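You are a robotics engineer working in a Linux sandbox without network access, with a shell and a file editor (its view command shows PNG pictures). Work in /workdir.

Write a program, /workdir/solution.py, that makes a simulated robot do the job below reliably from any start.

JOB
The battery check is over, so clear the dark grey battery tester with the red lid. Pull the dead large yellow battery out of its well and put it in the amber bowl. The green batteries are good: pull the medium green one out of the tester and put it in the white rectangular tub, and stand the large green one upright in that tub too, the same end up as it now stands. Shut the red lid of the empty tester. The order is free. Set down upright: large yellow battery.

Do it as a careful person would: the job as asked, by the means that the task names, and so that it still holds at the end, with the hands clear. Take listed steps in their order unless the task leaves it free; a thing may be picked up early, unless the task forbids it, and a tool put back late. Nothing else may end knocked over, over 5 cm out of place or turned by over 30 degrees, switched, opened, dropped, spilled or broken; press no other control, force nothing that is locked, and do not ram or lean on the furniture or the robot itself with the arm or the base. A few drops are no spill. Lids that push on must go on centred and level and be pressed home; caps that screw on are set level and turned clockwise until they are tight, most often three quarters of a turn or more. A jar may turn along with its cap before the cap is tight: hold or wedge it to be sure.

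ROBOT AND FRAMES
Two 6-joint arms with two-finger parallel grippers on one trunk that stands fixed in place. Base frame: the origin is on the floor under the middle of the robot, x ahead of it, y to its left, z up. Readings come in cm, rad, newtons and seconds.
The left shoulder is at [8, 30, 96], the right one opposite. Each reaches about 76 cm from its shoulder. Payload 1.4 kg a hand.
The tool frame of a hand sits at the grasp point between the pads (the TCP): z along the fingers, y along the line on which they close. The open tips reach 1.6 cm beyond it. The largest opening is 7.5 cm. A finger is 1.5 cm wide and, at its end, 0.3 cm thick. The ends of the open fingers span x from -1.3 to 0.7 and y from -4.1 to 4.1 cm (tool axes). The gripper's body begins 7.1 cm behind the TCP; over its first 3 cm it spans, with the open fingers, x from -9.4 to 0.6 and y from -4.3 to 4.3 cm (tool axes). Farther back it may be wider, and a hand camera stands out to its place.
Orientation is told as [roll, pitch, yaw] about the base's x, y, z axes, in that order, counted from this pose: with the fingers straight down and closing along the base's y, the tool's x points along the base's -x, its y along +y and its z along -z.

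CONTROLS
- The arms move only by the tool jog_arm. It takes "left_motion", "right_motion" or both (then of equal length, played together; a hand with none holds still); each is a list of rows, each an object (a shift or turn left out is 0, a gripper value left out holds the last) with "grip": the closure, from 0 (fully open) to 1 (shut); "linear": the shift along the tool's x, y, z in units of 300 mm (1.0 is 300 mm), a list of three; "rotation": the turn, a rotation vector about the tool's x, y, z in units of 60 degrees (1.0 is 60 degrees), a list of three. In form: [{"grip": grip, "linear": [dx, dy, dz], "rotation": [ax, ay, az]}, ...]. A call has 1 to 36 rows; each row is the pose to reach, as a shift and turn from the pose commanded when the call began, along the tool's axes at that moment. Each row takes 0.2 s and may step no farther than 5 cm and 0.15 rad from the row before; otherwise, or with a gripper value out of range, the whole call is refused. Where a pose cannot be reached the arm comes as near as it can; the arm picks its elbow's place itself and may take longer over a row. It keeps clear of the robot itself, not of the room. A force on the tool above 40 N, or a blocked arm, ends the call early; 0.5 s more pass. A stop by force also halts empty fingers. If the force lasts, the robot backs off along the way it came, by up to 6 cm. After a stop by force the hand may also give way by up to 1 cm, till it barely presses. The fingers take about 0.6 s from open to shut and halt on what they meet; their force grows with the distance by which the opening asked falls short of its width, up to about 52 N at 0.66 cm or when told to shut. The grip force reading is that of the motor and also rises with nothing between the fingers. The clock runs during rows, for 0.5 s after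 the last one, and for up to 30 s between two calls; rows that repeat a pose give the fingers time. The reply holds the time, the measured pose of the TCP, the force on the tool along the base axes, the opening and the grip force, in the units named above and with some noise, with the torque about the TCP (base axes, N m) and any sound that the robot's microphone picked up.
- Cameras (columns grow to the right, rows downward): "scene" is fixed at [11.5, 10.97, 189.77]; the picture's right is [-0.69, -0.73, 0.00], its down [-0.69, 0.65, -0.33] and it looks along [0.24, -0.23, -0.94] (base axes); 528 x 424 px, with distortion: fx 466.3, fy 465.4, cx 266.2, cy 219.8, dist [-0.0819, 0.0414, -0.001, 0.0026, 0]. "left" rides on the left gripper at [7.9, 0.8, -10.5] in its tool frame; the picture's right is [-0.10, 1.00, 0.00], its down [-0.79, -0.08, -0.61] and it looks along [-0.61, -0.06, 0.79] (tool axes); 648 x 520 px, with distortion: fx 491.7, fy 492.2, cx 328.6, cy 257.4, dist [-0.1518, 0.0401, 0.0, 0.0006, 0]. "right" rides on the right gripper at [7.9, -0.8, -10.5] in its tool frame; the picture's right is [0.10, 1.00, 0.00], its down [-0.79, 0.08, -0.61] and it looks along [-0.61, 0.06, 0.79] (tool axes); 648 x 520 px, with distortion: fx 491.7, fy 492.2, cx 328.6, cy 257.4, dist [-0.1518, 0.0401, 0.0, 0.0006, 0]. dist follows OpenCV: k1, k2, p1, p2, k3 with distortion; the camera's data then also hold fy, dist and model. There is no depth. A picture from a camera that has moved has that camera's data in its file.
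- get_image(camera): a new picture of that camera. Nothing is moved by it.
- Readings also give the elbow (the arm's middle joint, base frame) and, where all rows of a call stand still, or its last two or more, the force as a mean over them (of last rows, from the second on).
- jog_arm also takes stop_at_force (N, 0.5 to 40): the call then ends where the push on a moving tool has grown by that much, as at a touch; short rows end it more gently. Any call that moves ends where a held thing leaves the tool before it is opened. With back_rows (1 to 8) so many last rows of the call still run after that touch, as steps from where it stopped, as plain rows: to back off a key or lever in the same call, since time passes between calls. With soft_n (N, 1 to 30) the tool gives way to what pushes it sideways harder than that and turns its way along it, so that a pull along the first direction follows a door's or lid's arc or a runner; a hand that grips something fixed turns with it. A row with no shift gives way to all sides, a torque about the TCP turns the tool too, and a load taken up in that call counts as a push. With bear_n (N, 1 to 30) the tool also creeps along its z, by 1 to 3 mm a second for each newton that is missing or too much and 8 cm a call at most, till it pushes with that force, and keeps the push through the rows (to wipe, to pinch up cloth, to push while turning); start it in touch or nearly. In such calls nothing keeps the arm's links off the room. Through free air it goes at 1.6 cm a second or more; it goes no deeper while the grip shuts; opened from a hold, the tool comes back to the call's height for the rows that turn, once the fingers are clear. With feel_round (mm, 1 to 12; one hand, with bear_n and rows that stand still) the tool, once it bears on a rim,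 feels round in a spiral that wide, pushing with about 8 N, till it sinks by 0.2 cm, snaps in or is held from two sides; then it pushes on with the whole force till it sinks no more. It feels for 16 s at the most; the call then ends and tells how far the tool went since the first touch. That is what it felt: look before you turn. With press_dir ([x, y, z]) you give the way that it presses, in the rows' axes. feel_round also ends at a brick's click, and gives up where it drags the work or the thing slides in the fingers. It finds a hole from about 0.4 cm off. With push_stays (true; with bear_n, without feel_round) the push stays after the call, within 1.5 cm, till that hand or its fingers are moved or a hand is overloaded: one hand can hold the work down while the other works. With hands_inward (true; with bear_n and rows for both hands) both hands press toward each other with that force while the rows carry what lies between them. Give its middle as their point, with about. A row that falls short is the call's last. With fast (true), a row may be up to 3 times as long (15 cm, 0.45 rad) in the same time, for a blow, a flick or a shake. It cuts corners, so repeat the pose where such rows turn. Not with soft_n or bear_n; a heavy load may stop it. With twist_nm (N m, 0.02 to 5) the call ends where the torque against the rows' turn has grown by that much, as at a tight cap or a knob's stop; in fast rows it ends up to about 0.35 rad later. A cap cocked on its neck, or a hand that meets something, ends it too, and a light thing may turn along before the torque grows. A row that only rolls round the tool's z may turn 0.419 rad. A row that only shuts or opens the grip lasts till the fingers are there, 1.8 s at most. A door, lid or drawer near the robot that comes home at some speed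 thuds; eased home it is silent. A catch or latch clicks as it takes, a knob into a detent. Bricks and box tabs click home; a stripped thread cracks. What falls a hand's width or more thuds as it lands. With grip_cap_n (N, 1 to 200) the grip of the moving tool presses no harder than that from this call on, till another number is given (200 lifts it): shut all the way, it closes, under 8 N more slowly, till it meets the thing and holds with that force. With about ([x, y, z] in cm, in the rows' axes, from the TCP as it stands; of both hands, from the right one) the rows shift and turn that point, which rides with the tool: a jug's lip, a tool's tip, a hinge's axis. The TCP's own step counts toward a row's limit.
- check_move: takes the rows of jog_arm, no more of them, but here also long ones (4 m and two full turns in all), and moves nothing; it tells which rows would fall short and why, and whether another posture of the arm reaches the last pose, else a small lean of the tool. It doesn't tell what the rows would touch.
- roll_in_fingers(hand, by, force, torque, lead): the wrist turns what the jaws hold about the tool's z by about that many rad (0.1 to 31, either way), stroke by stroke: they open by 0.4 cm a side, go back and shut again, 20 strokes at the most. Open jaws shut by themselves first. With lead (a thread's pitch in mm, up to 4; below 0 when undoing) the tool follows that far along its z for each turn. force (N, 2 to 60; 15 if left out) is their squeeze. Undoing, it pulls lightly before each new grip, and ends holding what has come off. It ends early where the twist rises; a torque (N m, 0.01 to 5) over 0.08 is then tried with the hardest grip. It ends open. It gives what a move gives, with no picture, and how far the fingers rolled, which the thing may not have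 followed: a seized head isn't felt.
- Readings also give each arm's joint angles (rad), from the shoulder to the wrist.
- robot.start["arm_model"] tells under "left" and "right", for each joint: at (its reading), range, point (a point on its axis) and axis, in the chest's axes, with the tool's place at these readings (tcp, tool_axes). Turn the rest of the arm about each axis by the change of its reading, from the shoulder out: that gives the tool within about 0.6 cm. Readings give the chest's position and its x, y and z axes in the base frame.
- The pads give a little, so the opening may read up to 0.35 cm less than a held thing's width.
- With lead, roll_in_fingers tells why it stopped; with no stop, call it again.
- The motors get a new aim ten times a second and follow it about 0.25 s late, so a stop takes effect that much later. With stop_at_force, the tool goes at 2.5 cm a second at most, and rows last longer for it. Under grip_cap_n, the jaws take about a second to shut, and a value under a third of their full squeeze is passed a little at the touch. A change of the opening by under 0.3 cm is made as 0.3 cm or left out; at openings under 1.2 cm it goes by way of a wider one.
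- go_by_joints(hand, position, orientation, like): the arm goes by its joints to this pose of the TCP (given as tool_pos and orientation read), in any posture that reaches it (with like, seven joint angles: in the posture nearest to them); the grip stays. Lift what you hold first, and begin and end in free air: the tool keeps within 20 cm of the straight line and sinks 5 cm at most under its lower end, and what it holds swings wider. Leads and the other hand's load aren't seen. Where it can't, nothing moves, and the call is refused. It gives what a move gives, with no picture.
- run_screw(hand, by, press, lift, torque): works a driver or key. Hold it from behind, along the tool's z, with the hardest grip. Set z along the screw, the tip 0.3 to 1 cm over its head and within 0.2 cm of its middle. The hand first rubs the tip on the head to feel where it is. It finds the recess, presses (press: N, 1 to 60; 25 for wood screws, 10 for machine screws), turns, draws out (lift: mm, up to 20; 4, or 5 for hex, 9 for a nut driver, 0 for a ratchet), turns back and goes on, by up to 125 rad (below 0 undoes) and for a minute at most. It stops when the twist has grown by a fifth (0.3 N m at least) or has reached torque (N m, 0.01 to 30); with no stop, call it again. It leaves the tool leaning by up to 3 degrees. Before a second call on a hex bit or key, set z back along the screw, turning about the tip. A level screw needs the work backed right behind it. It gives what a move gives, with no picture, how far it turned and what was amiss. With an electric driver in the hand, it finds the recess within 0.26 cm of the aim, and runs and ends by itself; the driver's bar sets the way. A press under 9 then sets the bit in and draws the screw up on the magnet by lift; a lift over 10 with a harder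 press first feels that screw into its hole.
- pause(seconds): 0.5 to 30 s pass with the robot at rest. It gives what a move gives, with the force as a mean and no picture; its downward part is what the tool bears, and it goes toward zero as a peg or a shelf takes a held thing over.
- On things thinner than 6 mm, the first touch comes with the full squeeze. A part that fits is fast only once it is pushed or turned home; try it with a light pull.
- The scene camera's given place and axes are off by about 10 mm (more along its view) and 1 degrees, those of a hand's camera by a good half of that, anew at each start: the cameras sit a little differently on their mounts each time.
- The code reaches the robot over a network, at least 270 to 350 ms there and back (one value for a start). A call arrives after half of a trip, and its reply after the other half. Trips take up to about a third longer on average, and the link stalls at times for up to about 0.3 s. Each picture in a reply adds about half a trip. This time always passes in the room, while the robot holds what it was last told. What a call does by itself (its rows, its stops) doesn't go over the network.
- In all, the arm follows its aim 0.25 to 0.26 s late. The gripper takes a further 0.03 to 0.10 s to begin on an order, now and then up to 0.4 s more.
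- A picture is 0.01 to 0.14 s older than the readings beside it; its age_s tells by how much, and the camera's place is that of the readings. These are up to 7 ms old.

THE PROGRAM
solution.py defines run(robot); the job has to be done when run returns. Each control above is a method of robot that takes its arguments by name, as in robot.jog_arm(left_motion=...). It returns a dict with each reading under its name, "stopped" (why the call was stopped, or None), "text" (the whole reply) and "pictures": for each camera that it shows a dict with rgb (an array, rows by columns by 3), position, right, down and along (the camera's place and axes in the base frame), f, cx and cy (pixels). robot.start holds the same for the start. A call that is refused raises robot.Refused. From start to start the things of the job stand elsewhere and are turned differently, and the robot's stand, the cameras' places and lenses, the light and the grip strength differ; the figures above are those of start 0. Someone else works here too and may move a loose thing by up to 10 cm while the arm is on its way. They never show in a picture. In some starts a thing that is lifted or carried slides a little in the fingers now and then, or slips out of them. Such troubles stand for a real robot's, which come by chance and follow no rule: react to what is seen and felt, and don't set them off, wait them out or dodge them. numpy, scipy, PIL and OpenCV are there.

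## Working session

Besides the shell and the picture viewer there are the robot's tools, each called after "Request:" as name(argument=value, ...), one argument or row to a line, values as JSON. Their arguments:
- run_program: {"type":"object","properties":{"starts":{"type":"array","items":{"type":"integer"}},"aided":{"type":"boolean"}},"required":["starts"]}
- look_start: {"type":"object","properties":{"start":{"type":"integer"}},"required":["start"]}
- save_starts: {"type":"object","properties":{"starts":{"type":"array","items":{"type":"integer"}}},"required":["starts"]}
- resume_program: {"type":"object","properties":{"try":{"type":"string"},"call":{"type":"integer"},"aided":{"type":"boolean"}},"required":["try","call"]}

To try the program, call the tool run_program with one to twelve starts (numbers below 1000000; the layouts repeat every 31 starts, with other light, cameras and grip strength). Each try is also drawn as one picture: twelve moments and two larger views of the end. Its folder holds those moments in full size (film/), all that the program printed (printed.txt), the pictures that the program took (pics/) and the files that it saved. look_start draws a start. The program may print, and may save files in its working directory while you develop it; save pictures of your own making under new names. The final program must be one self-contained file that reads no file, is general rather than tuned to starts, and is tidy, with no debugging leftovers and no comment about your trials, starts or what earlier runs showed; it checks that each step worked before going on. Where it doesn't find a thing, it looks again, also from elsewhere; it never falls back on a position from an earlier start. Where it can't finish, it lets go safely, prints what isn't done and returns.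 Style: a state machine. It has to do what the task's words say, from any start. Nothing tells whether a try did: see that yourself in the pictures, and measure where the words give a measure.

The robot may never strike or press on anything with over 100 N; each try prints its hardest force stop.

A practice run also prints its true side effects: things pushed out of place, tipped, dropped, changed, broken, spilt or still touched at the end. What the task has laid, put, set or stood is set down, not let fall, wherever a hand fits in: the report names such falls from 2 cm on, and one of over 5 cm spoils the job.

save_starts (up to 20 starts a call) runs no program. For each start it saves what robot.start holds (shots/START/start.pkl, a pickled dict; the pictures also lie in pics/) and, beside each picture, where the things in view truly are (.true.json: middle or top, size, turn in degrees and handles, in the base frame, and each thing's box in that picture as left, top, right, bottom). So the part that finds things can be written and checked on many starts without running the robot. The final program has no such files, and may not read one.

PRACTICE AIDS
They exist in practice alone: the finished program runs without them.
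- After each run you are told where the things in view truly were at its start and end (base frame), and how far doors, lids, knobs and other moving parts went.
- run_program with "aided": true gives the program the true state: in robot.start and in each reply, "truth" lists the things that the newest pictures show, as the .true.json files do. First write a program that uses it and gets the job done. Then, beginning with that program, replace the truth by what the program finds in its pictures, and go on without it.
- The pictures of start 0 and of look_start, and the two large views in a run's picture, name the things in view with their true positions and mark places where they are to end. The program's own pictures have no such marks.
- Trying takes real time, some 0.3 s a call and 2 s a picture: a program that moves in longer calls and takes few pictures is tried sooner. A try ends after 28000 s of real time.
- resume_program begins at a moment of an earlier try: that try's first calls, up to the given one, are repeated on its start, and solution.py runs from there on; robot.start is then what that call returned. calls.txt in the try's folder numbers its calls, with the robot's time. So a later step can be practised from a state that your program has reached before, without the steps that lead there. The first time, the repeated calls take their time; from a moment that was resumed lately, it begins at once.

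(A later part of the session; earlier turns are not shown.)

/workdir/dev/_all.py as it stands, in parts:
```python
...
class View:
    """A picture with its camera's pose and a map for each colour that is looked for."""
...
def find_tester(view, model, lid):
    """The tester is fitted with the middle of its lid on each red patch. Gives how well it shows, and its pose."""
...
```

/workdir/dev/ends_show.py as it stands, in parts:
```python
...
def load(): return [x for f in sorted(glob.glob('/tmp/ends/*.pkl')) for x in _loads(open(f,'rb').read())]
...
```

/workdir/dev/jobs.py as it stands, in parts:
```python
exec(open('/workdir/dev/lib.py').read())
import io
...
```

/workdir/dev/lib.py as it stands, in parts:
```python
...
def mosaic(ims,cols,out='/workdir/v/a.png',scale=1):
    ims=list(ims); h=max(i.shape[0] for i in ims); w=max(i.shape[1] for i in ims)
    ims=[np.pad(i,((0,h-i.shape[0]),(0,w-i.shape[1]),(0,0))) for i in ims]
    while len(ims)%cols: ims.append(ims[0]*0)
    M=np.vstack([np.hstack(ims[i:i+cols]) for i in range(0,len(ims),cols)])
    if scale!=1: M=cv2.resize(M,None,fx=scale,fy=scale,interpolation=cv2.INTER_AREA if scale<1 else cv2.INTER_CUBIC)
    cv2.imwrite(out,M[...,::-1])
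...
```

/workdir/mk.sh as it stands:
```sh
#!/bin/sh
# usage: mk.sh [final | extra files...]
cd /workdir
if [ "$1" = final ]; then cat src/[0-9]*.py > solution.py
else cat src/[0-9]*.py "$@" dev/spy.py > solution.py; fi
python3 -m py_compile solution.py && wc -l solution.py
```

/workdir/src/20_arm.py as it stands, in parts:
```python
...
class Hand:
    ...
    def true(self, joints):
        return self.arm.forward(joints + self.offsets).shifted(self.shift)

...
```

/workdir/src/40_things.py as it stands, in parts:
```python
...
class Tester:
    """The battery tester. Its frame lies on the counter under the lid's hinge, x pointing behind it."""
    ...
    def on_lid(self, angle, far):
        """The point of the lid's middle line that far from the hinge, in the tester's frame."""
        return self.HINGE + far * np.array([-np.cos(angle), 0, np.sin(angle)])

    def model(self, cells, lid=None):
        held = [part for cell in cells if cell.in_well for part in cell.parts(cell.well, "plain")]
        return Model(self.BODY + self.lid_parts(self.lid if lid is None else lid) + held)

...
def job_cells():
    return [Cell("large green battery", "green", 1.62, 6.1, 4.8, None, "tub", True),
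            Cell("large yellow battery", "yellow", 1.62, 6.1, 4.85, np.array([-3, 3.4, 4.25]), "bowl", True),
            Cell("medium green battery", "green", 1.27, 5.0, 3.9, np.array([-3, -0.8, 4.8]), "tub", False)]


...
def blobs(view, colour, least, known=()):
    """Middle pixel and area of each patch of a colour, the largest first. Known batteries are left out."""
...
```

Request:
run_program(
  starts=[20,21,22,23,24],
)

```text
start 20: the program ran to its end; ended at 428 s after 238 calls; force stops 0; side effects: none; picture: runs/056_start20/film.png
truly, at the start (base frame, cm): large battery middle [67.0, 18.4, 95.6], turned -90.0 degrees; amber bowl middle [67.1, 34.3, 93.6], turned 75.0 degrees; medium battery middle [67.0, 14.2, 96.2], turned -90.0 degrees; battery tub middle [56.6, -17.4, 93.4], turned 67.0 degrees; large battery middle [58.5, 7.2, 94.4], turned 5.0 degrees; battery tester lid middle [70.4, 15.0, 101.3], turned to 100.0 degrees (shut 0.0, open 100.0); battery tester middle [66.2, 15.0, 95.0], turned -90.0 degrees; headlamp head middle [61.0, -53.9, 95.0], turned to 0.0 degrees (shut 0.0, open 60.0); led candle middle [74.1, 52.4, 99.4], turned 10.0 degrees; headlamp middle [65.4, -54.4, 95.8], turned -96.0 degrees
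truly, at the end (base frame, cm): large battery middle [66.5, 35.9, 95.0], turned -73.0 degrees; amber bowl middle [67.1, 34.3, 93.6], turned 75.0 degrees; medium battery middle [56.0, -20.3, 94.3], turned -157.0 degrees; battery tub middle [56.6, -17.4, 93.4], turned 67.0 degrees; large battery middle [58.7, -13.1, 94.8], turned -12.0 degrees; battery tester lid middle [67.4, 15.2, 99.2], turned to -0.0 degrees (shut 0.0, open 100.0); headlamp switch middle [61.7, -54.0, 98.2], slid to -0.0 (shut 0.0, open 0.2); headlamp head middle [61.0, -53.9, 95.0], turned to 0.0 degrees (shut 0.0, open 60.0); tail cap middle [60.5, -70.7, 107.2], turned -160.0 degrees; short flashlight switch middle [59.9, -68.9, 95.8], slid to -0.0 (shut 0.0, open 0.2); headlamp middle [65.4, -54.4, 95.8], turned -96.0 degrees; short flashlight middle [60.5, -70.7, 98.8], turned -160.0 degrees
truly, parts that move: battery tester lid turns from 0 (shut) to 100 (open) degrees: 100 at the start, -0 to 100 on the way, -0 at the end; headlamp head turns from 0 (shut) to 60 (open) degrees: 0 at the start, 0 to 0 on the way, 0 at the end; two-way radio talk key slides from 0 (shut) to 2 (open) mm: -0 at the start, -0 to -0 on the way, -0 at the end; two-way radio power knob turns from 0 (shut) to 240 (open) degrees: 0 at the start, 0 to 0 on the way, 0 at the end; two-way radio weather key slides from 0 (shut) to 2 (open) mm: -0 at the start, -0 to -0 on the way, -0 at the end; two-way radio one key slides from 0 (shut) to 1 (open) mm: -0 at the start, -0 to -0 on the way, -0 at the end; two-way radio four key slides from 0 (shut) to 1 (open) mm: -0 at the start, -0 to -0 on the way, -0 at the end; two-way radio two key slides from 0 (shut) to 1 (open) mm: -0 at the start, -0 to -0 on the way, -0 at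 the end
reach: the medium green battery has moved
The job is done.

start 21: the program ran to its end; ended at 248 s after 144 calls; force stops 0; side effects: none; picture: runs/056_start21/film.png
truly, at the start (base frame, cm): large battery middle [52.0, 13.4, 95.6], turned -90.0 degrees; amber bowl middle [46.3, 32.0, 93.6], turned -93.0 degrees; medium battery middle [52.0, 9.2, 96.2], turned -90.0 degrees; battery tub middle [39.7, -24.9, 93.4], turned -14.0 degrees; large battery middle [46.1, -6.0, 94.4], turned -60.0 degrees; battery tester lid middle [55.4, 10.0, 101.3], turned to 100.0 degrees (shut 0.0, open 100.0); headlamp switch middle [46.7, -59.0, 98.2], slid to -0.0 (shut 0.0, open 0.2); headlamp head middle [46.0, -58.9, 95.0], turned to 0.0 degrees (shut 0.0, open 60.0); battery tester middle [51.2, 10.0, 95.0], turned -90.0 degrees; headlamp middle [50.4, -59.4, 95.8], turned -96.0 degrees; led candle middle [59.1, 47.4, 99.4], turned 10.0 degrees; headlamp band middle [54.0, -65.7, 93.1], its own corners [[48.3, -63.0, 91.5], [49.1, -55.4, 91.5], [49.1, -55.4, 94.7], [48.3, -63.0, 94.7]], 18% lying open; led candle middle [59.4, -58.5, 100.6], turned 110.0 degrees; bunch of bananas middle [62.8, -42.6, 107.7], turned -90.0 degrees; banana stand middle [65.2, -40.8, 106.5], turned -90.0 degrees
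truly, at the end (base frame, cm): large battery middle [47.3, 30.5, 95.0], turned -76.0 degrees; amber bowl middle [46.3, 32.0, 93.6], turned -93.0 degrees; medium battery middle [35.4, -24.8, 94.3], turned -138.0 degrees; battery tub middle [39.8, -24.9, 93.4], turned -14.0 degrees; large battery middle [44.6, -25.5, 94.8], turned -68.0 degrees; battery tester lid middle [52.3, 9.9, 99.2], turned to -0.0 degrees (shut 0.0, open 100.0); headlamp switch middle [46.7, -59.0, 98.2], slid to -0.0 (shut 0.0, open 0.2); headlamp head middle [46.0, -58.9, 95.0], turned to 0.0 degrees (shut 0.0, open 60.0); headlamp middle [50.4, -59.4, 95.8], turned -96.0 degrees; led candle middle [59.1, 47.4, 99.4], turned 10.0 degrees; led candle middle [59.4, -58.5, 100.6], turned 110.0 degrees; bunch of bananas middle [62.8, -42.6, 107.7], turned -90.0 degrees; headlamp band middle [54.0, -65.7, 93.1], its own corners [[48.3, -63.0, 91.5], [49.1, -55.4, 91.5], [49.1, -55.4, 94.7], [48.3, -63.0, 94.7]], 18% lying open; short flashlight middle [45.5, -75.7, 98.8], turned -160.0 degrees; banana stand middle [65.2, -40.8, 106.5], turned -90.0 degrees; battery tester middle [50.7, 9.9, 95.0], turned -89.0 degrees
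truly, parts that move: battery tester lid turns from 0 (shut) to 100 (open) degrees: 100 at the start, -0 to 100 on the way, -0 at the end; headlamp switch slides from 0 (shut) to 2 (open) mm: -0 at the start, -0 to -0 on the way, -0 at the end; headlamp head turns from 0 (shut) to 60 (open) degrees: 0 at the start, 0 to 0 on the way, 0 at the end; two-way radio power knob turns from 0 (shut) to 240 (open) degrees: 0 at the start, 0 to 0 on the way, 0 at the end; short flashlight switch slides from 0 (shut) to 2 (open) mm: -0 at the start, -0 to -0 on the way, -0 at the end; tap lever turns from 0 (shut) to 35 (open) degrees: 0 at the start, 0 to 0 on the way, 0 at the end
The job is done.

start 22: the program ran to its end; ended at 837 s after 366 calls; force stops 0; side effects: c cell1 was dropped, not set down; medium battery was let fall 5 cm into its place; picture: runs/056_start22/film.png
truly, at the start (base frame, cm): large battery middle [67.0, 18.4, 95.6], turned -90.0 degrees; amber bowl middle [65.7, 34.3, 93.6], turned -100.0 degrees; medium battery middle [67.0, 14.2, 96.2], turned -90.0 degrees; battery tub middle [56.4, -19.6, 93.4], turned 159.0 degrees; large battery middle [47.6, 10.7, 94.4], turned 9.0 degrees; battery tester lid middle [70.4, 15.0, 101.3], turned to 100.0 degrees (shut 0.0, open 100.0); battery tester middle [66.2, 15.0, 95.0], turned -90.0 degrees; headlamp head middle [61.0, -53.9, 95.0], turned to 0.0 degrees (shut 0.0, open 60.0); headlamp switch middle [61.7, -54.0, 98.2], slid to -0.0 (shut 0.0, open 0.2); led candle middle [74.1, 52.4, 99.4], turned 10.0 degrees; headlamp middle [65.4, -54.4, 95.8], turned -96.0 degrees
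truly, at the end (base frame, cm): large battery middle [66.5, 33.5, 95.0], turned -74.0 degrees; amber bowl middle [65.7, 34.3, 93.6], turned -100.0 degrees; medium battery middle [65.6, 2.3, 92.6], turned -112.0 degrees; battery tub middle [56.4, -19.6, 93.4], turned 159.0 degrees; large battery middle [60.5, -21.3, 94.8], turned -3.0 degrees; battery tester lid middle [67.4, 15.2, 99.2], turned to -0.0 degrees (shut 0.0, open 100.0); headlamp switch middle [61.7, -54.0, 98.2], slid to -0.0 (shut 0.0, open 0.2); headlamp head middle [61.0, -53.9, 95.0], turned to 0.0 degrees (shut 0.0, open 60.0); tail cap middle [60.5, -70.7, 107.2], turned -160.0 degrees; short flashlight switch middle [59.9, -68.9, 95.8], slid to -0.0 (shut 0.0, open 0.2); headlamp middle [65.4, -54.4, 95.8], turned -96.0 degrees
truly, parts that move: battery tester lid turns from 0 (shut) to 100 (open) degrees: 100 at the start, -0 to 100 on the way, -0 at the end; headlamp head turns from 0 (shut) to 60 (open) degrees: 0 at the start, 0 to 0 on the way, 0 at the end; headlamp switch slides from 0 (shut) to 2 (open) mm: -0 at the start, -0 to -0 on the way, -0 at the end; two-way radio power knob turns from 0 (shut) to 240 (open) degrees: 0 at the start, 0 to 0 on the way, 0 at the end; tap lever turns from 0 (shut) to 35 (open) degrees: 0 at the start, 0 to 0 on the way, 0 at the end; soap pump head slides from 0 (shut) to 14 (open) mm: -0 at the start, -0 to -0 on the way, -0 at the end; short flashlight switch slides from 0 (shut) to 2 (open) mm: -0 at the start, -0 to -0 on the way, -0 at the end; two-way radio one key slides from 0 (shut) to 1 (open) mm: -0 at the start, -0 to -0 on the way, -0 at the end
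carry: the left arm stopped: stopped in row 9 (left hand): the held thing left the tool; the commanded pose is now the measured one
examine: the medium green battery is not where it was
examine: the medium green battery is not where it was
examine: the medium green battery is not where it was
examine: the medium green battery is not where it was
aim: the medium green battery is not where it was
aim: the medium green battery is not where it was
Not done: the medium green battery is not set down in the tub

start 23: the program ran to its end; ended at 1116 s after 364 calls; force stops 0; side effects: none; picture: runs/056_start23/film.png
truly, at the start (base frame, cm): large battery middle [52.0, 13.4, 95.6], turned -90.0 degrees; amber bowl middle [51.6, 28.3, 93.6], turned 89.0 degrees; medium battery middle [52.0, 9.2, 96.2], turned -90.0 degrees; battery tub middle [44.2, -8.8, 93.4], turned 91.0 degrees; large battery middle [36.3, 16.3, 94.4], turned 145.0 degrees; battery tester lid middle [55.4, 10.0, 101.3], turned to 100.0 degrees (shut 0.0, open 100.0); headlamp head middle [46.0, -58.9, 95.0], turned to 0.0 degrees (shut 0.0, open 60.0); battery tester middle [51.2, 10.0, 95.0], turned -90.0 degrees; led candle middle [59.1, 47.4, 99.4], turned 10.0 degrees; headlamp band middle [54.0, -65.7, 93.1], its own corners [[48.3, -63.0, 91.5], [49.1, -55.4, 91.5], [49.1, -55.4, 94.7], [48.3, -63.0, 94.7]], 18% lying open; banana stand middle [65.2, -40.8, 106.5], turned -90.0 degrees
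truly, at the end (base frame, cm): large battery middle [52.0, 13.4, 95.6], turned -90.0 degrees; amber bowl middle [51.6, 28.3, 93.6], turned 89.0 degrees; medium battery middle [52.0, 9.2, 96.2], turned -90.0 degrees; battery tub middle [44.2, -8.8, 93.4], turned 91.0 degrees; large battery middle [36.3, 16.3, 94.4], turned 145.0 degrees; battery tester lid middle [55.4, 10.0, 101.3], turned to 100.0 degrees (shut 0.0, open 100.0); headlamp switch middle [46.7, -59.0, 98.2], slid to -0.0 (shut 0.0, open 0.2); headlamp head middle [46.0, -58.9, 95.0], turned to 0.0 degrees (shut 0.0, open 60.0); headlamp middle [50.4, -59.4, 95.8], turned -96.0 degrees; led candle middle [59.1, 47.4, 99.4], turned 10.0 degrees; led candle middle [59.4, -58.5, 100.6], turned 110.0 degrees; bunch of bananas middle [62.8, -42.6, 107.7], turned -90.0 degrees; headlamp band middle [54.0, -65.7, 93.1], its own corners [[48.3, -63.0, 91.5], [49.1, -55.4, 91.5], [49.1, -55.4, 94.7], [48.3, -63.0, 94.7]], 18% lying open; short flashlight middle [45.5, -75.7, 98.8], turned -160.0 degrees; banana stand middle [65.2, -40.8, 106.5], turned -90.0 degrees; bunch of bananas middle [62.6, 66.3, 108.7], turned -90.0 degrees
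truly, parts that move: battery tester lid turns from 0 (shut) to 100 (open) degrees: 100 at the start, 100 to 100 on the way, 100 at the end; headlamp head turns from 0 (shut) to 60 (open) degrees: 0 at the start, 0 to 0 on the way, 0 at the end; headlamp switch slides from 0 (shut) to 2 (open) mm: -0 at the start, -0 to -0 on the way, -0 at the end
survey: the tester was not found
survey: the tester was not found
survey: the tester was not found
survey: the tester was not found
survey: the tester was not found
survey: the tester was not found
survey: the tester was not found
survey: the tester was not found
survey: the tester was not found
survey: the tester was not found
survey: the tester was not found
survey: the tester was not found
survey: the tester was not found
survey: the tester was not found
survey: the tester was not found
survey: the tester was not found
survey: the tester was not found
survey: the tester was not found
survey: the tester was not found
survey: the tester was not found
survey: the tester was not found
survey: the tester was not found
survey: the tester was not found
survey: the tester was not found
survey: the tester was not found
survey: the tester was not found
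survey: the tester was not found
survey: the tester was not found
survey: the tester was not found
survey: the tester was not found
survey: the tester was not found
survey: the tester was not found
survey: the tester was not found
survey: the tester was not found
survey: the tester was not found
survey: the tester was not found
survey: the tester was not found
survey: the tester was not found
survey: the tester was not found
survey: the tester was not found
Not done: the large green battery is not set down upright in the tub; the large yellow battery is not set down upright in the bowl; the medium green battery is not set down in the tub; the lid is not shut

start 24: the program ran to its end; ended at 307 s after 166 calls; force stops 0; side effects: none; picture: runs/056_start24/film.png
truly, at the start (base frame, cm): large battery middle [67.0, 18.4, 95.6], turned -90.0 degrees; amber bowl middle [70.3, 33.7, 93.6], turned -3.0 degrees; medium battery middle [67.0, 14.2, 96.2], turned -90.0 degrees; battery tub middle [54.6, -16.4, 93.4], turned -75.0 degrees; large battery middle [49.2, -0.8, 94.4], turned -87.0 degrees; battery tester lid middle [70.4, 15.0, 101.3], turned to 100.0 degrees (shut 0.0, open 100.0); battery tester middle [66.2, 15.0, 95.0], turned -90.0 degrees; headlamp head middle [61.0, -53.9, 95.0], turned to 0.0 degrees (shut 0.0, open 60.0); headlamp switch middle [61.7, -54.0, 98.2], slid to -0.0 (shut 0.0, open 0.2); led candle middle [74.1, 52.4, 99.4], turned 10.0 degrees; headlamp middle [65.4, -54.4, 95.8], turned -96.0 degrees
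truly, at the end (base frame, cm): large battery middle [68.9, 32.7, 95.0], turned -76.0 degrees; amber bowl middle [70.3, 33.7, 93.6], turned -3.0 degrees; medium battery middle [53.9, -12.7, 94.3], turned -125.0 degrees; battery tub middle [54.6, -16.4, 93.4], turned -75.0 degrees; large battery middle [56.6, -19.5, 94.8], turned -110.0 degrees; battery tester lid middle [67.3, 15.2, 99.2], turned to -0.0 degrees (shut 0.0, open 100.0); headlamp switch middle [61.7, -54.0, 98.2], slid to -0.0 (shut 0.0, open 0.2); headlamp head middle [61.0, -53.9, 95.0], turned to 0.0 degrees (shut 0.0, open 60.0)
truly, parts that move: battery tester lid turns from 0 (shut) to 100 (open) degrees: 100 at the start, -0 to 100 on the way, -0 at the end; headlamp head turns from 0 (shut) to 60 (open) degrees: 0 at the start, 0 to 0 on the way, 0 at the end; headlamp switch slides from 0 (shut) to 2 (open) mm: -0 at the start, -0 to -0 on the way, -0 at the end; two-way radio power knob turns from 0 (shut) to 240 (open) degrees: 0 at the start, 0 to 0 on the way, 0 at the end; two-way radio one key slides from 0 (shut) to 1 (open) mm: -0 at the start, -0 to -0 on the way, -0 at the end; two-way radio four key slides from 0 (shut) to 1 (open) mm: -0 at the start, -0 to -0 on the way, -0 at the end; two-way radio eight key slides from 0 (shut) to 1 (open) mm: -0 at the start, -0 to -0 on the way, -0 at the end; two-way radio seven key slides from 0 (shut) to 1 (open) mm: -0 at the start, -0 to -0 on the way, -0 at the end
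The job is done.
```

```bash
cd /workdir && ls runs/056_start23 runs/056_start23/pics | head -40; ls runs/056_start22/pics | tr '\n' ' ' | sed 's/[0-9]*_[a-z]*.json//g' | cut -c1-1500
```

```text
runs/056_start23:
calls.txt
film
film.png
pics
printed.txt
solution.py

runs/056_start23/pics:
000_left.json
000_left.png
000_right.json
000_right.png
000_scene.json
000_scene.png
007_scene.json
007_scene.png
009_left.json
009_left.png
012_left.json
012_left.png
016_right.json
016_right.png
019_scene.json
019_scene.png
021_left.json
021_left.png
024_left.json
024_left.png
029_right.json
029_right.png
032_scene.json
032_scene.png
034_left.json
034_left.png
038_left.json
038_left.png
042_right.json
042_right.png
045_scene.json
 000_left.png  000_right.png  000_scene.png  009_scene.png  012_left.png  014_left.png  015_scene.png  020_right.png  022_right.png  023_scene.png  024_scene.png  028_left.png  033_right.png  037_right.png  042_right.png  046_right.png  053_right.png  054_scene.png  057_right.png  058_scene.png  072_right.png  077_left.png  080_left.png  085_left.png  094_left.png  095_scene.png  097_left.png  098_scene.png  113_left.png  117_left.png  124_left.png  131_left.png  140_left.png  141_scene.png  148_scene.png  149_scene.png  151_left.png  153_left.png  157_right.png  159_right.png  162_right.png  164_right.png  166_right.png  168_right.png  171_scene.png  172_scene.png  174_left.png  176_left.png  178_left.png  181_left.png  183_left.png  185_left.png  189_left.png  199_scene.png  200_scene.png  202_left.png  204_left.png  206_left.png  209_left.png  211_left.png  213_left.png  218_right.png  230_scene.png  231_scene.png  233_left.png  235_left.png  237_scene.png  238_scene.png  240_left.png  242_left.png  244_left.png  247_left.png  249_left.png  251_left.png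  254_left.png  261_left.png  271_scene.png  272_scene.png  274_left.png  276_left.png  278_left.png  280_scene.png  281_scene.png  283_left.png  285_left.png  287_left.png  289_left.png  292_left.png  294_scene.png  295_scene.png  297_left.png  299_left.png  301_left.png  304_right.png  306_right.png  308_right.png  311_right.png  313_right.png  315_right.png  319_left.png  324_scene.png  325_scene.png  327_left.png  329_le
```

View /workdir/runs/056_start23/film.png

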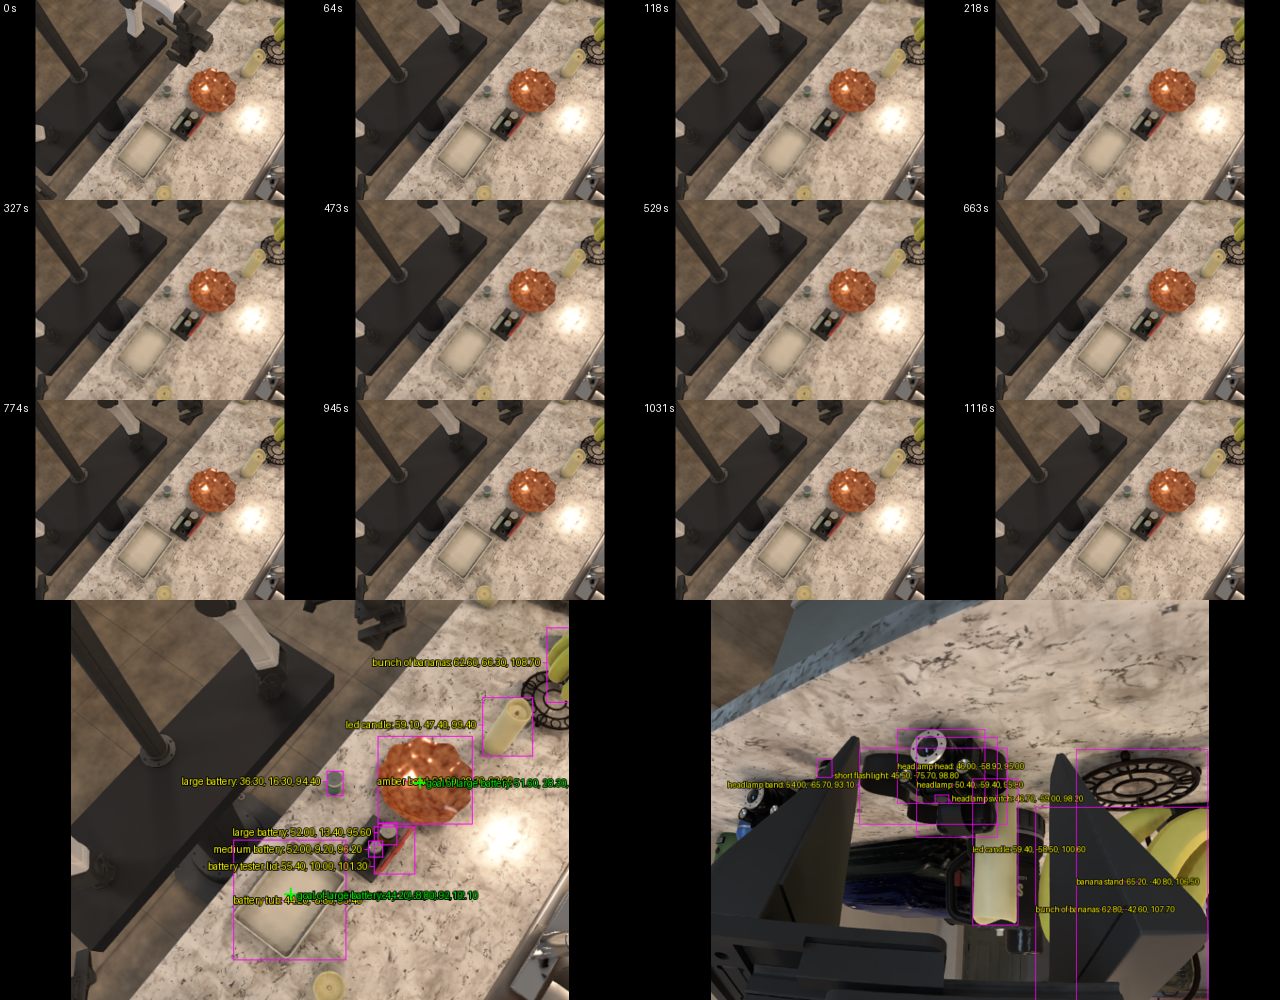

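```bash
cd /workdir && cat runs/056_start23/pics/007_scene.json | tr -d ' \n' | cut -c1-500; echo; ls shots | tr '\n' ' '; ls dev; cat >> dev/lib.py <<'E'
def load_pic(path):
    d=json.load(open(path+'.json')); d['rgb']=cv2.imread(path+'.png')[...,::-1].copy(); return d
E
cat > /tmp/t.py <<'E'
exec(open('/workdir/dev/lib.py').read())
T=Tester(); cells=job_cells(); ims=[]
for n in ('007_scene','009_left','012_left','016_right'):
    v=View(load_pic('/workdir/runs/056_start23/pics/'+n))
    print(n,[(np.round(p),a) for p,a in blobs(v,'red',25)[:8]], find_tester(v,T.model(cells),T.on_lid(T.lid,2.5))[0])
    im=v.picture['rgb'].copy(); m=np.repeat((255*v.maps['red']).astype(np.uint8)[...,None],3,2)
    if 'scene' in n: ims+=[cv2.resize(x[130:330,250:500],None,fx=2.6,fy=2.6) for x in (im,m)]
    else: ims.append(im[::-1,::-1])
mosaic(ims,3,scale=0.75)
E
python3 /tmp/t.py
```

```text
{"position":[59.87,-18.5,196.03],"right":[0.7938,0.6082,0.0],"down":[0.574,-0.749,-0.3309],"along":[-0.2013,0.2627,-0.9437],"f":530.9,"cx":266.2,"cy":219.8,"fy":530.0,"dist":[-0.0819,0.0414,-0.001,0.0026,0],"model":"radial","age_s":0.035}

0 1 10 11 12 13 14 15 16 17 18 19 2 3 4 5 6 7 8 9 G.pkl
_all.py
a10.py
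a7.py
a8.py
a9.py
base.py
cases.py
crop.py
data.py
dragtest.py
drop.py
e1.py
e10.py
e11.py
e12.py
e2.py
e3.py
e4.py
e5.py
e6.py
e7.py
e8.py
e9.py
ed.py
edge.py
ends_build.py
ends_eval.py
ends_show.py
fallback1.py
final_candidate_1.py
fing.py
heldstat.py
heldtest.py
jobs.py
kin.py
lg.sh
lib.py
lidx.py
lidx.txt
looktest.py
mount.pkl
ov.py
ovs.py
p1.py
p2.py
p3.py
p4.py
pics.py
reach.py
replay.py
res.py
resume.txt
s1.py
s2.py
s3.py
snaps.py
spy.py
src_v1
src_v2
src_v3
src_v4
src_v5
stub.py
sum.sh
t1.py
t10.py
t11.py
t12.py
t13.py
t14.py
t15.py
t2.py
t3.py
t4.py
t5.py
t6.py
t7.py
t8.py
t9.py
tmodel.py
007_scene [(array([373., 197.]), np.int32(7367))] 0.23920265780730898
009_left [(array([331., 134.]), np.int32(17155)), (array([233., 453.]), np.int32(5721)), (array([134., 239.]), np.int32(4366)), (array([327., 490.]), np.int32(1618)), (array([233., 273.]), np.int32(627)), (array([569., 286.]), np.int32(327)), (array([291., 430.]), np.int32(280)), (array([443., 252.]), np.int32(145))] 0.19881305637982197
012_left [(array([606.,  64.]), np.int32(8325)), (array([467., 208.]), np.int32(7204)), (array([455., 413.]), np.int32(3528)), (array([430., 332.]), np.int32(3073)), (array([542., 249.]), np.int32(854)), (array([485., 157.]), np.int32(504)), (array([434., 172.]), np.int32(213)), (array([586., 216.]), np.int32(73))] 0.1896551724137931
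016_right [(array([315., 443.]), np.int32(3926)), (array([243., 415.]), np.int32(647)), (array([185., 411.]), np.int32(586)), (array([593., 333.]), np.int32(503)), (array([620., 331.]), np.int32(421)), (array([329., 278.]), np.int32(303)), (array([587., 512.]), np.int32(268)), (array([622., 489.]), np.int32(183))] 0.301255230125523
```

View /workdir/v/a.png

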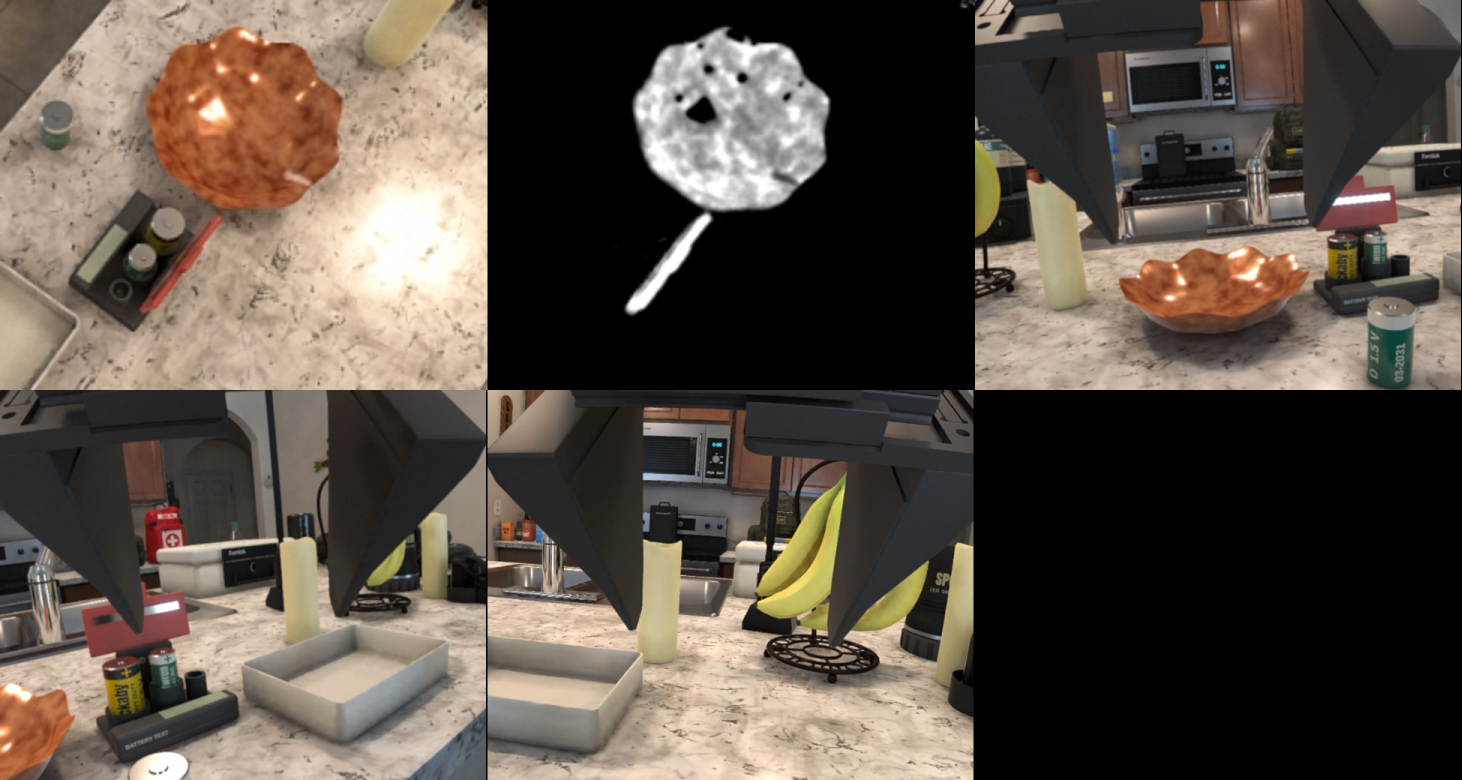

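```bash
cd /workdir && cat > /tmp/t.py <<'E'
exec(open('/workdir/dev/lib.py').read())
ims=[]
for n in ('149_scene','151_left','153_left','157_right','159_right','174_left','176_left','189_left','218_right','233_left','235_left','261_left'):
    im=load_pic('/workdir/runs/056_start22/pics/'+n)['rgb']
    im=np.ascontiguousarray(im[::-1,::-1]) if 'scene' not in n else cv2.resize(im,None,fx=1.22,fy=1.22)
    cv2.putText(im,n,(5,25),0,0.9,(255,0,255),2); ims.append(im)
mosaic(ims,4,scale=0.6)
E
python3 /tmp/t.py; sed -n '141,148p' runs/056_start22/calls.txt | cut -c1-200
```

```text
141 254.0 s get_image
142 259.9 s jog_arm
143 260.3 s get_image
144 262.3 s get_image
145 267.4 s jog_arm
146 267.7 s get_image
147 271.4 s jog_arm
148 271.8 s get_image
```

View /workdir/v/a.png

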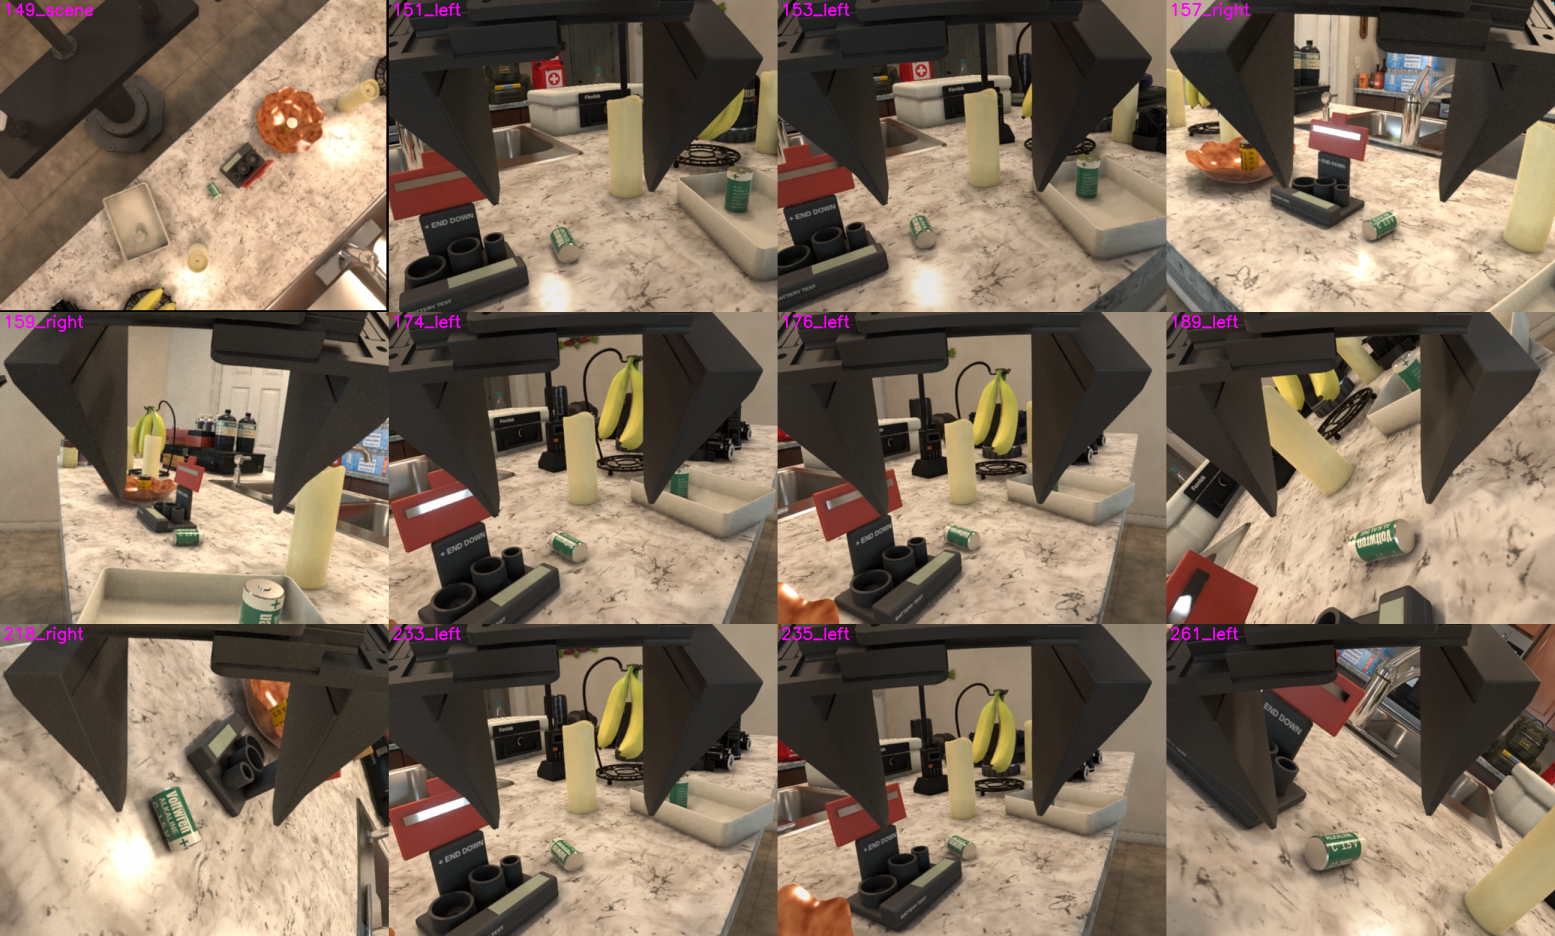

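```bash
cd /workdir && ./mk.sh
```

```text
2121 solution.py
```

Request:
run_program(
  starts=[22],
)

```text
start 22: the program ran to its end; ended at 299 s after 159 calls; force stops 0; side effects: none; picture: runs/057_start22/film.png
truly, at the start (base frame, cm): large battery middle [67.0, 18.4, 95.6], turned -90.0 degrees; amber bowl middle [65.7, 34.3, 93.6], turned -100.0 degrees; medium battery middle [67.0, 14.2, 96.2], turned -90.0 degrees; battery tub middle [56.4, -19.6, 93.4], turned 159.0 degrees; large battery middle [47.6, 10.7, 94.4], turned 9.0 degrees; battery tester lid middle [70.4, 15.0, 101.3], turned to 100.0 degrees (shut 0.0, open 100.0); battery tester middle [66.2, 15.0, 95.0], turned -90.0 degrees; headlamp head middle [61.0, -53.9, 95.0], turned to 0.0 degrees (shut 0.0, open 60.0); headlamp switch middle [61.7, -54.0, 98.2], slid to -0.0 (shut 0.0, open 0.2); led candle middle [74.1, 52.4, 99.4], turned 10.0 degrees; headlamp middle [65.4, -54.4, 95.8], turned -96.0 degrees
truly, at the end (base frame, cm): large battery middle [66.4, 33.6, 95.0], turned -75.0 degrees; amber bowl middle [65.7, 34.3, 93.6], turned -100.0 degrees; medium battery middle [51.3, -17.7, 94.3], turned -120.0 degrees; battery tub middle [56.4, -19.6, 93.4], turned 159.0 degrees; large battery middle [60.1, -21.3, 94.8], turned -3.0 degrees; battery tester lid middle [67.2, 15.3, 99.2], turned to -0.0 degrees (shut 0.0, open 100.0); headlamp switch middle [61.7, -54.0, 98.2], slid to -0.0 (shut 0.0, open 0.2); headlamp head middle [61.0, -53.9, 95.0], turned to 0.0 degrees (shut 0.0, open 60.0); tail cap middle [60.5, -70.7, 107.2], turned -160.0 degrees; short flashlight switch middle [59.9, -68.9, 95.8], slid to -0.0 (shut 0.0, open 0.2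); headlamp middle [65.4, -54.4, 95.8], turned -96.0 degrees
truly, parts that move: battery tester lid turns from 0 (shut) to 100 (open) degrees: 100 at the start, -0 to 100 on the way, -0 at the end; headlamp head turns from 0 (shut) to 60 (open) degrees: 0 at the start, 0 to 0 on the way, 0 at the end; headlamp switch slides from 0 (shut) to 2 (open) mm: -0 at the start, -0 to -0 on the way, -0 at the end; two-way radio power knob turns from 0 (shut) to 240 (open) degrees: 0 at the start, 0 to 0 on the way, 0 at the end; tap lever turns from 0 (shut) to 35 (open) degrees: 0 at the start, 0 to 0 on the way, 0 at the end; soap pump head slides from 0 (shut) to 14 (open) mm: -0 at the start, -0 to -0 on the way, -0 at the end; short flashlight switch slides from 0 (shut) to 2 (open) mm: -0 at the start, -0 to -0 on the way, -0 at the end
The job is done.
```

Request:
save_starts(
  starts=[20,21,22,23,24,51,52,53,54,55,82,83,84,85,86,93,94,95,96,97],
)

```text
shots/20: start.pkl, pics/000_scene.true.json, pics/000_right.true.json, pics/000_left.true.json
shots/21: start.pkl, pics/000_scene.true.json, pics/000_right.true.json, pics/000_left.true.json
shots/22: start.pkl, pics/000_scene.true.json, pics/000_right.true.json, pics/000_left.true.json
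shots/23: start.pkl, pics/000_scene.true.json, pics/000_right.true.json, pics/000_left.true.json
shots/24: start.pkl, pics/000_scene.true.json, pics/000_right.true.json, pics/000_left.true.json
shots/51: start.pkl, pics/000_scene.true.json, pics/000_right.true.json, pics/000_left.true.json
shots/52: start.pkl, pics/000_scene.true.json, pics/000_right.true.json, pics/000_left.true.json
shots/53: start.pkl, pics/000_scene.true.json, pics/000_right.true.json, pics/000_left.true.json
shots/54: start.pkl, pics/000_scene.true.json, pics/000_right.true.json, pics/000_left.true.json
shots/55: start.pkl, pics/000_scene.true.json, pics/000_right.true.json, pics/000_left.true.json
shots/82: start.pkl, pics/000_scene.true.json, pics/000_right.true.json, pics/000_left.true.json
shots/83: start.pkl, pics/000_scene.true.json, pics/000_right.true.json, pics/000_left.true.json
shots/84: start.pkl, pics/000_scene.true.json, pics/000_right.true.json, pics/000_left.true.json
shots/85: start.pkl, pics/000_scene.true.json, pics/000_right.true.json, pics/000_left.true.json
shots/86: start.pkl, pics/000_scene.true.json, pics/000_right.true.json, pics/000_left.true.json
shots/93: start.pkl, pics/000_scene.true.json, pics/000_right.true.json, pics/000_left.true.json
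shots/94: start.pkl, pics/000_scene.true.json, pics/000_right.true.json, pics/000_left.true.json
shots/95: start.pkl, pics/000_scene.true.json, pics/000_right.true.json, pics/000_left.true.json
shots/96: start.pkl, pics/000_scene.true.json, pics/000_right.true.json, pics/000_left.true.json
shots/97: start.pkl, pics/000_scene.true.json, pics/000_right.true.json, pics/000_left.true.json
```

Request:
save_starts(
  starts=[98,99,100,101,102,103,104,105,106,107,108,109,110,111,112,113,114,115,116,117],
)

```text
shots/98: start.pkl, pics/000_scene.true.json, pics/000_right.true.json, pics/000_left.true.json
shots/99: start.pkl, pics/000_scene.true.json, pics/000_right.true.json, pics/000_left.true.json
shots/100: start.pkl, pics/000_scene.true.json, pics/000_right.true.json, pics/000_left.true.json
shots/101: start.pkl, pics/000_scene.true.json, pics/000_right.true.json, pics/000_left.true.json
shots/102: start.pkl, pics/000_scene.true.json, pics/000_right.true.json, pics/000_left.true.json
shots/103: start.pkl, pics/000_scene.true.json, pics/000_right.true.json, pics/000_left.true.json
shots/104: start.pkl, pics/000_scene.true.json, pics/000_right.true.json, pics/000_left.true.json
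shots/105: start.pkl, pics/000_scene.true.json, pics/000_right.true.json, pics/000_left.true.json
shots/106: start.pkl, pics/000_scene.true.json, pics/000_right.true.json, pics/000_left.true.json
shots/107: start.pkl, pics/000_scene.true.json, pics/000_right.true.json, pics/000_left.true.json
shots/108: start.pkl, pics/000_scene.true.json, pics/000_right.true.json, pics/000_left.true.json
shots/109: start.pkl, pics/000_scene.true.json, pics/000_right.true.json, pics/000_left.true.json
shots/110: start.pkl, pics/000_scene.true.json, pics/000_right.true.json, pics/000_left.true.json
shots/111: start.pkl, pics/000_scene.true.json, pics/000_right.true.json, pics/000_left.true.json
shots/112: start.pkl, pics/000_scene.true.json, pics/000_right.true.json, pics/000_left.true.json
shots/113: start.pkl, pics/000_scene.true.json, pics/000_right.true.json, pics/000_left.true.json
shots/114: start.pkl, pics/000_scene.true.json, pics/000_right.true.json, pics/000_left.true.json
shots/115: start.pkl, pics/000_scene.true.json, pics/000_right.true.json, pics/000_left.true.json
shots/116: start.pkl, pics/000_scene.true.json, pics/000_right.true.json, pics/000_left.true.json
shots/117: start.pkl, pics/000_scene.true.json, pics/000_right.true.json, pics/000_left.true.json
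```

Request:
save_starts(
  starts=[124,125,126,127,128,129,130,131,132,133,134,135,136,137,138,139,140,141,142,143],
)

```text
shots/124: start.pkl, pics/000_scene.true.json, pics/000_right.true.json, pics/000_left.true.json
shots/125: start.pkl, pics/000_scene.true.json, pics/000_right.true.json, pics/000_left.true.json
shots/126: start.pkl, pics/000_scene.true.json, pics/000_right.true.json, pics/000_left.true.json
shots/127: start.pkl, pics/000_scene.true.json, pics/000_right.true.json, pics/000_left.true.json
shots/128: start.pkl, pics/000_scene.true.json, pics/000_right.true.json, pics/000_left.true.json
shots/129: start.pkl, pics/000_scene.true.json, pics/000_right.true.json, pics/000_left.true.json
shots/130: start.pkl, pics/000_scene.true.json, pics/000_right.true.json, pics/000_left.true.json
shots/131: start.pkl, pics/000_scene.true.json, pics/000_right.true.json, pics/000_left.true.json
shots/132: start.pkl, pics/000_scene.true.json, pics/000_right.true.json, pics/000_left.true.json
shots/133: start.pkl, pics/000_scene.true.json, pics/000_right.true.json, pics/000_left.true.json
shots/134: start.pkl, pics/000_scene.true.json, pics/000_right.true.json, pics/000_left.true.json
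shots/135: start.pkl, pics/000_scene.true.json, pics/000_right.true.json, pics/000_left.true.json
shots/136: start.pkl, pics/000_scene.true.json, pics/000_right.true.json, pics/000_left.true.json
shots/137: start.pkl, pics/000_scene.true.json, pics/000_right.true.json, pics/000_left.true.json
shots/138: start.pkl, pics/000_scene.true.json, pics/000_right.true.json, pics/000_left.true.json
shots/139: start.pkl, pics/000_scene.true.json, pics/000_right.true.json, pics/000_left.true.json
shots/140: start.pkl, pics/000_scene.true.json, pics/000_right.true.json, pics/000_left.true.json
shots/141: start.pkl, pics/000_scene.true.json, pics/000_right.true.json, pics/000_left.true.json
shots/142: start.pkl, pics/000_scene.true.json, pics/000_right.true.json, pics/000_left.true.json
shots/143: start.pkl, pics/000_scene.true.json, pics/000_right.true.json, pics/000_left.true.json
```

Request:
save_starts(
  starts=[144,145,146,147,148,155,156,157,158,159,160,161,162,163,164,165,166,167,168,169],
)

```text
shots/144: start.pkl, pics/000_scene.true.json, pics/000_right.true.json, pics/000_left.true.json
shots/145: start.pkl, pics/000_scene.true.json, pics/000_right.true.json, pics/000_left.true.json
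shots/146: start.pkl, pics/000_scene.true.json, pics/000_right.true.json, pics/000_left.true.json
shots/147: start.pkl, pics/000_scene.true.json, pics/000_right.true.json, pics/000_left.true.json
shots/148: start.pkl, pics/000_scene.true.json, pics/000_right.true.json, pics/000_left.true.json
shots/155: start.pkl, pics/000_scene.true.json, pics/000_right.true.json, pics/000_left.true.json
shots/156: start.pkl, pics/000_scene.true.json, pics/000_right.true.json, pics/000_left.true.json
shots/157: start.pkl, pics/000_scene.true.json, pics/000_right.true.json, pics/000_left.true.json
shots/158: start.pkl, pics/000_scene.true.json, pics/000_right.true.json, pics/000_left.true.json
shots/159: start.pkl, pics/000_scene.true.json, pics/000_right.true.json, pics/000_left.true.json
shots/160: start.pkl, pics/000_scene.true.json, pics/000_right.true.json, pics/000_left.true.json
shots/161: start.pkl, pics/000_scene.true.json, pics/000_right.true.json, pics/000_left.true.json
shots/162: start.pkl, pics/000_scene.true.json, pics/000_right.true.json, pics/000_left.true.json
shots/163: start.pkl, pics/000_scene.true.json, pics/000_right.true.json, pics/000_left.true.json
shots/164: start.pkl, pics/000_scene.true.json, pics/000_right.true.json, pics/000_left.true.json
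shots/165: start.pkl, pics/000_scene.true.json, pics/000_right.true.json, pics/000_left.true.json
shots/166: start.pkl, pics/000_scene.true.json, pics/000_right.true.json, pics/000_left.true.json
shots/167: start.pkl, pics/000_scene.true.json, pics/000_right.true.json, pics/000_left.true.json
shots/168: start.pkl, pics/000_scene.true.json, pics/000_right.true.json, pics/000_left.true.json
shots/169: start.pkl, pics/000_scene.true.json, pics/000_right.true.json, pics/000_left.true.json
```

```bash
cd /workdir && cat dev/res.py; sed -n '130,142p' runs/056_start22/calls.txt | cut -c1-200; head -3 runs/056_start22/calls.txt; grep -n "== carry medium\|== lower medium" -A1 runs/057_start22/log.txt | cut -c1-200; python3 - <<'E'
import json
for s in (23,54,85,116,147,22,53,84):
    d=json.load(open(f'/workdir/shots/{s}/pics/000_scene.json')); print(s,d['position'],d['along'],d['f'])
print(json.load(open('/workdir/shots/23/pics/000_scene.true.json')).__repr__()[:700])
E
```

```text
def run(robot):
    best=None
    for line in open('/workdir/dev/resume.txt'):
        d,call,*state=line.split(); call=int(call)
        t=[float(l.split()[1]) for l in open(f'/workdir/runs/{d}/calls.txt') if l.split()[0]==str(call)][0]
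        gap=abs(t-robot.start['clock'])
        if best is None or gap<best[0]: best=(gap,d,int(state[1]) if len(state)>1 else call,state[0] if state else None)
    assert best[0]<1.5,best
    job,name=restore(best[1],best[2],robot,best[3])
    note('resumed',best,name)
    if name=='pull_lid' and best[1]<'020': name='check_lid'
    def first():
        del job.survey; return getattr(job,name)
    job.survey=first; job.run()
130 234.9 s jog_arm
131 235.3 s get_image
132 241.2 s jog_arm
133 241.5 s get_image
134 244.5 s jog_arm
135 244.8 s get_image
136 248.0 s jog_arm
137 248.3 s get_image
138 251.5 s jog_arm
139 251.9 s get_image
140 253.6 s jog_arm
141 254.0 s get_image
142 259.9 s jog_arm
1 2.2 s jog_arm
2 4.5 s jog_arm
3 7.8 s jog_arm
199:== carry medium green battery 
200-[116] pic scene 
--
210:== lower medium green battery place [ 51.73 -16.51  91.8 ] axis [ 0. -0.  1.] c3.6 True held [ 0.84 -0.01  0.93] [-0.85 -0.01 -0.52]
211-[120] l t=214 n=6 read=[ 51.74 -16.85  95.7 ] F=[ 5.3 -5.4  1.2] w=2.41 gf=55.3  
23 [59.87, -18.5, 196.03] [-0.2013, 0.2627, -0.9437] 530.9
54 [11.59, 7.49, 196.07] [0.2106, -0.1258, -0.9695] 482.8
85 [48.4, 4.49, 199.24] [-0.1835, -0.0367, -0.9823] 447.1
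116 [36.23, -30.73, 196.31] [-0.0124, 0.3509, -0.9363] 535.8
147 [50.24, -36.98, 192.92] [-0.118, 0.4021, -0.908] 535.8
22 [62.8, -0.28, 198.7] [-0.0655, 0.0624, -0.9959] 475.7
53 [64.98, -25.34, 192.25] [-0.1104, 0.2561, -0.9603] 449.5
84 [55.24, -24.6, 193.51] [-0.0594, 0.2641, -0.9627] 433.1
{'time_s': 0.0, 'things': [{'name': 'large battery', 'centre': [52.0, 13.4, 95.6], 'size': [3.3, 3.2, 6.1], 'yaw': -90.0, 'tilt': 0, 'foot_top_z': [92.6, 98.7], 'box': [325, 236, 345, 259]}, {'name': 'amber bowl', 'centre': [51.6, 28.3, 93.6], 'size': [20.0, 19.0, 4.5], 'yaw': 89.0, 'tilt': 0, 'foot_top_z': [91.4, 95.9], 'box': [325, 144, 425, 237]}, {'name': 'medium battery', 'centre': [52.0, 9.2, 96.2], 'size': [2.6, 2.5, 5.0], 'yaw': -90.0, 'tilt': 0, 'foot_top_z': [93.7, 98.7], 'box': [315, 255, 330, 272]}, {'name': 'battery tub', 'centre': [44.2, -8.8, 93.4], 'size': [20.0, 14.0, 4.0], 'yaw': 91.0, 'tilt': 0, 'foot_top_z': [91.4, 95.4], 'box': [172, 254, 291, 381]}, {'name': 'large batt
```

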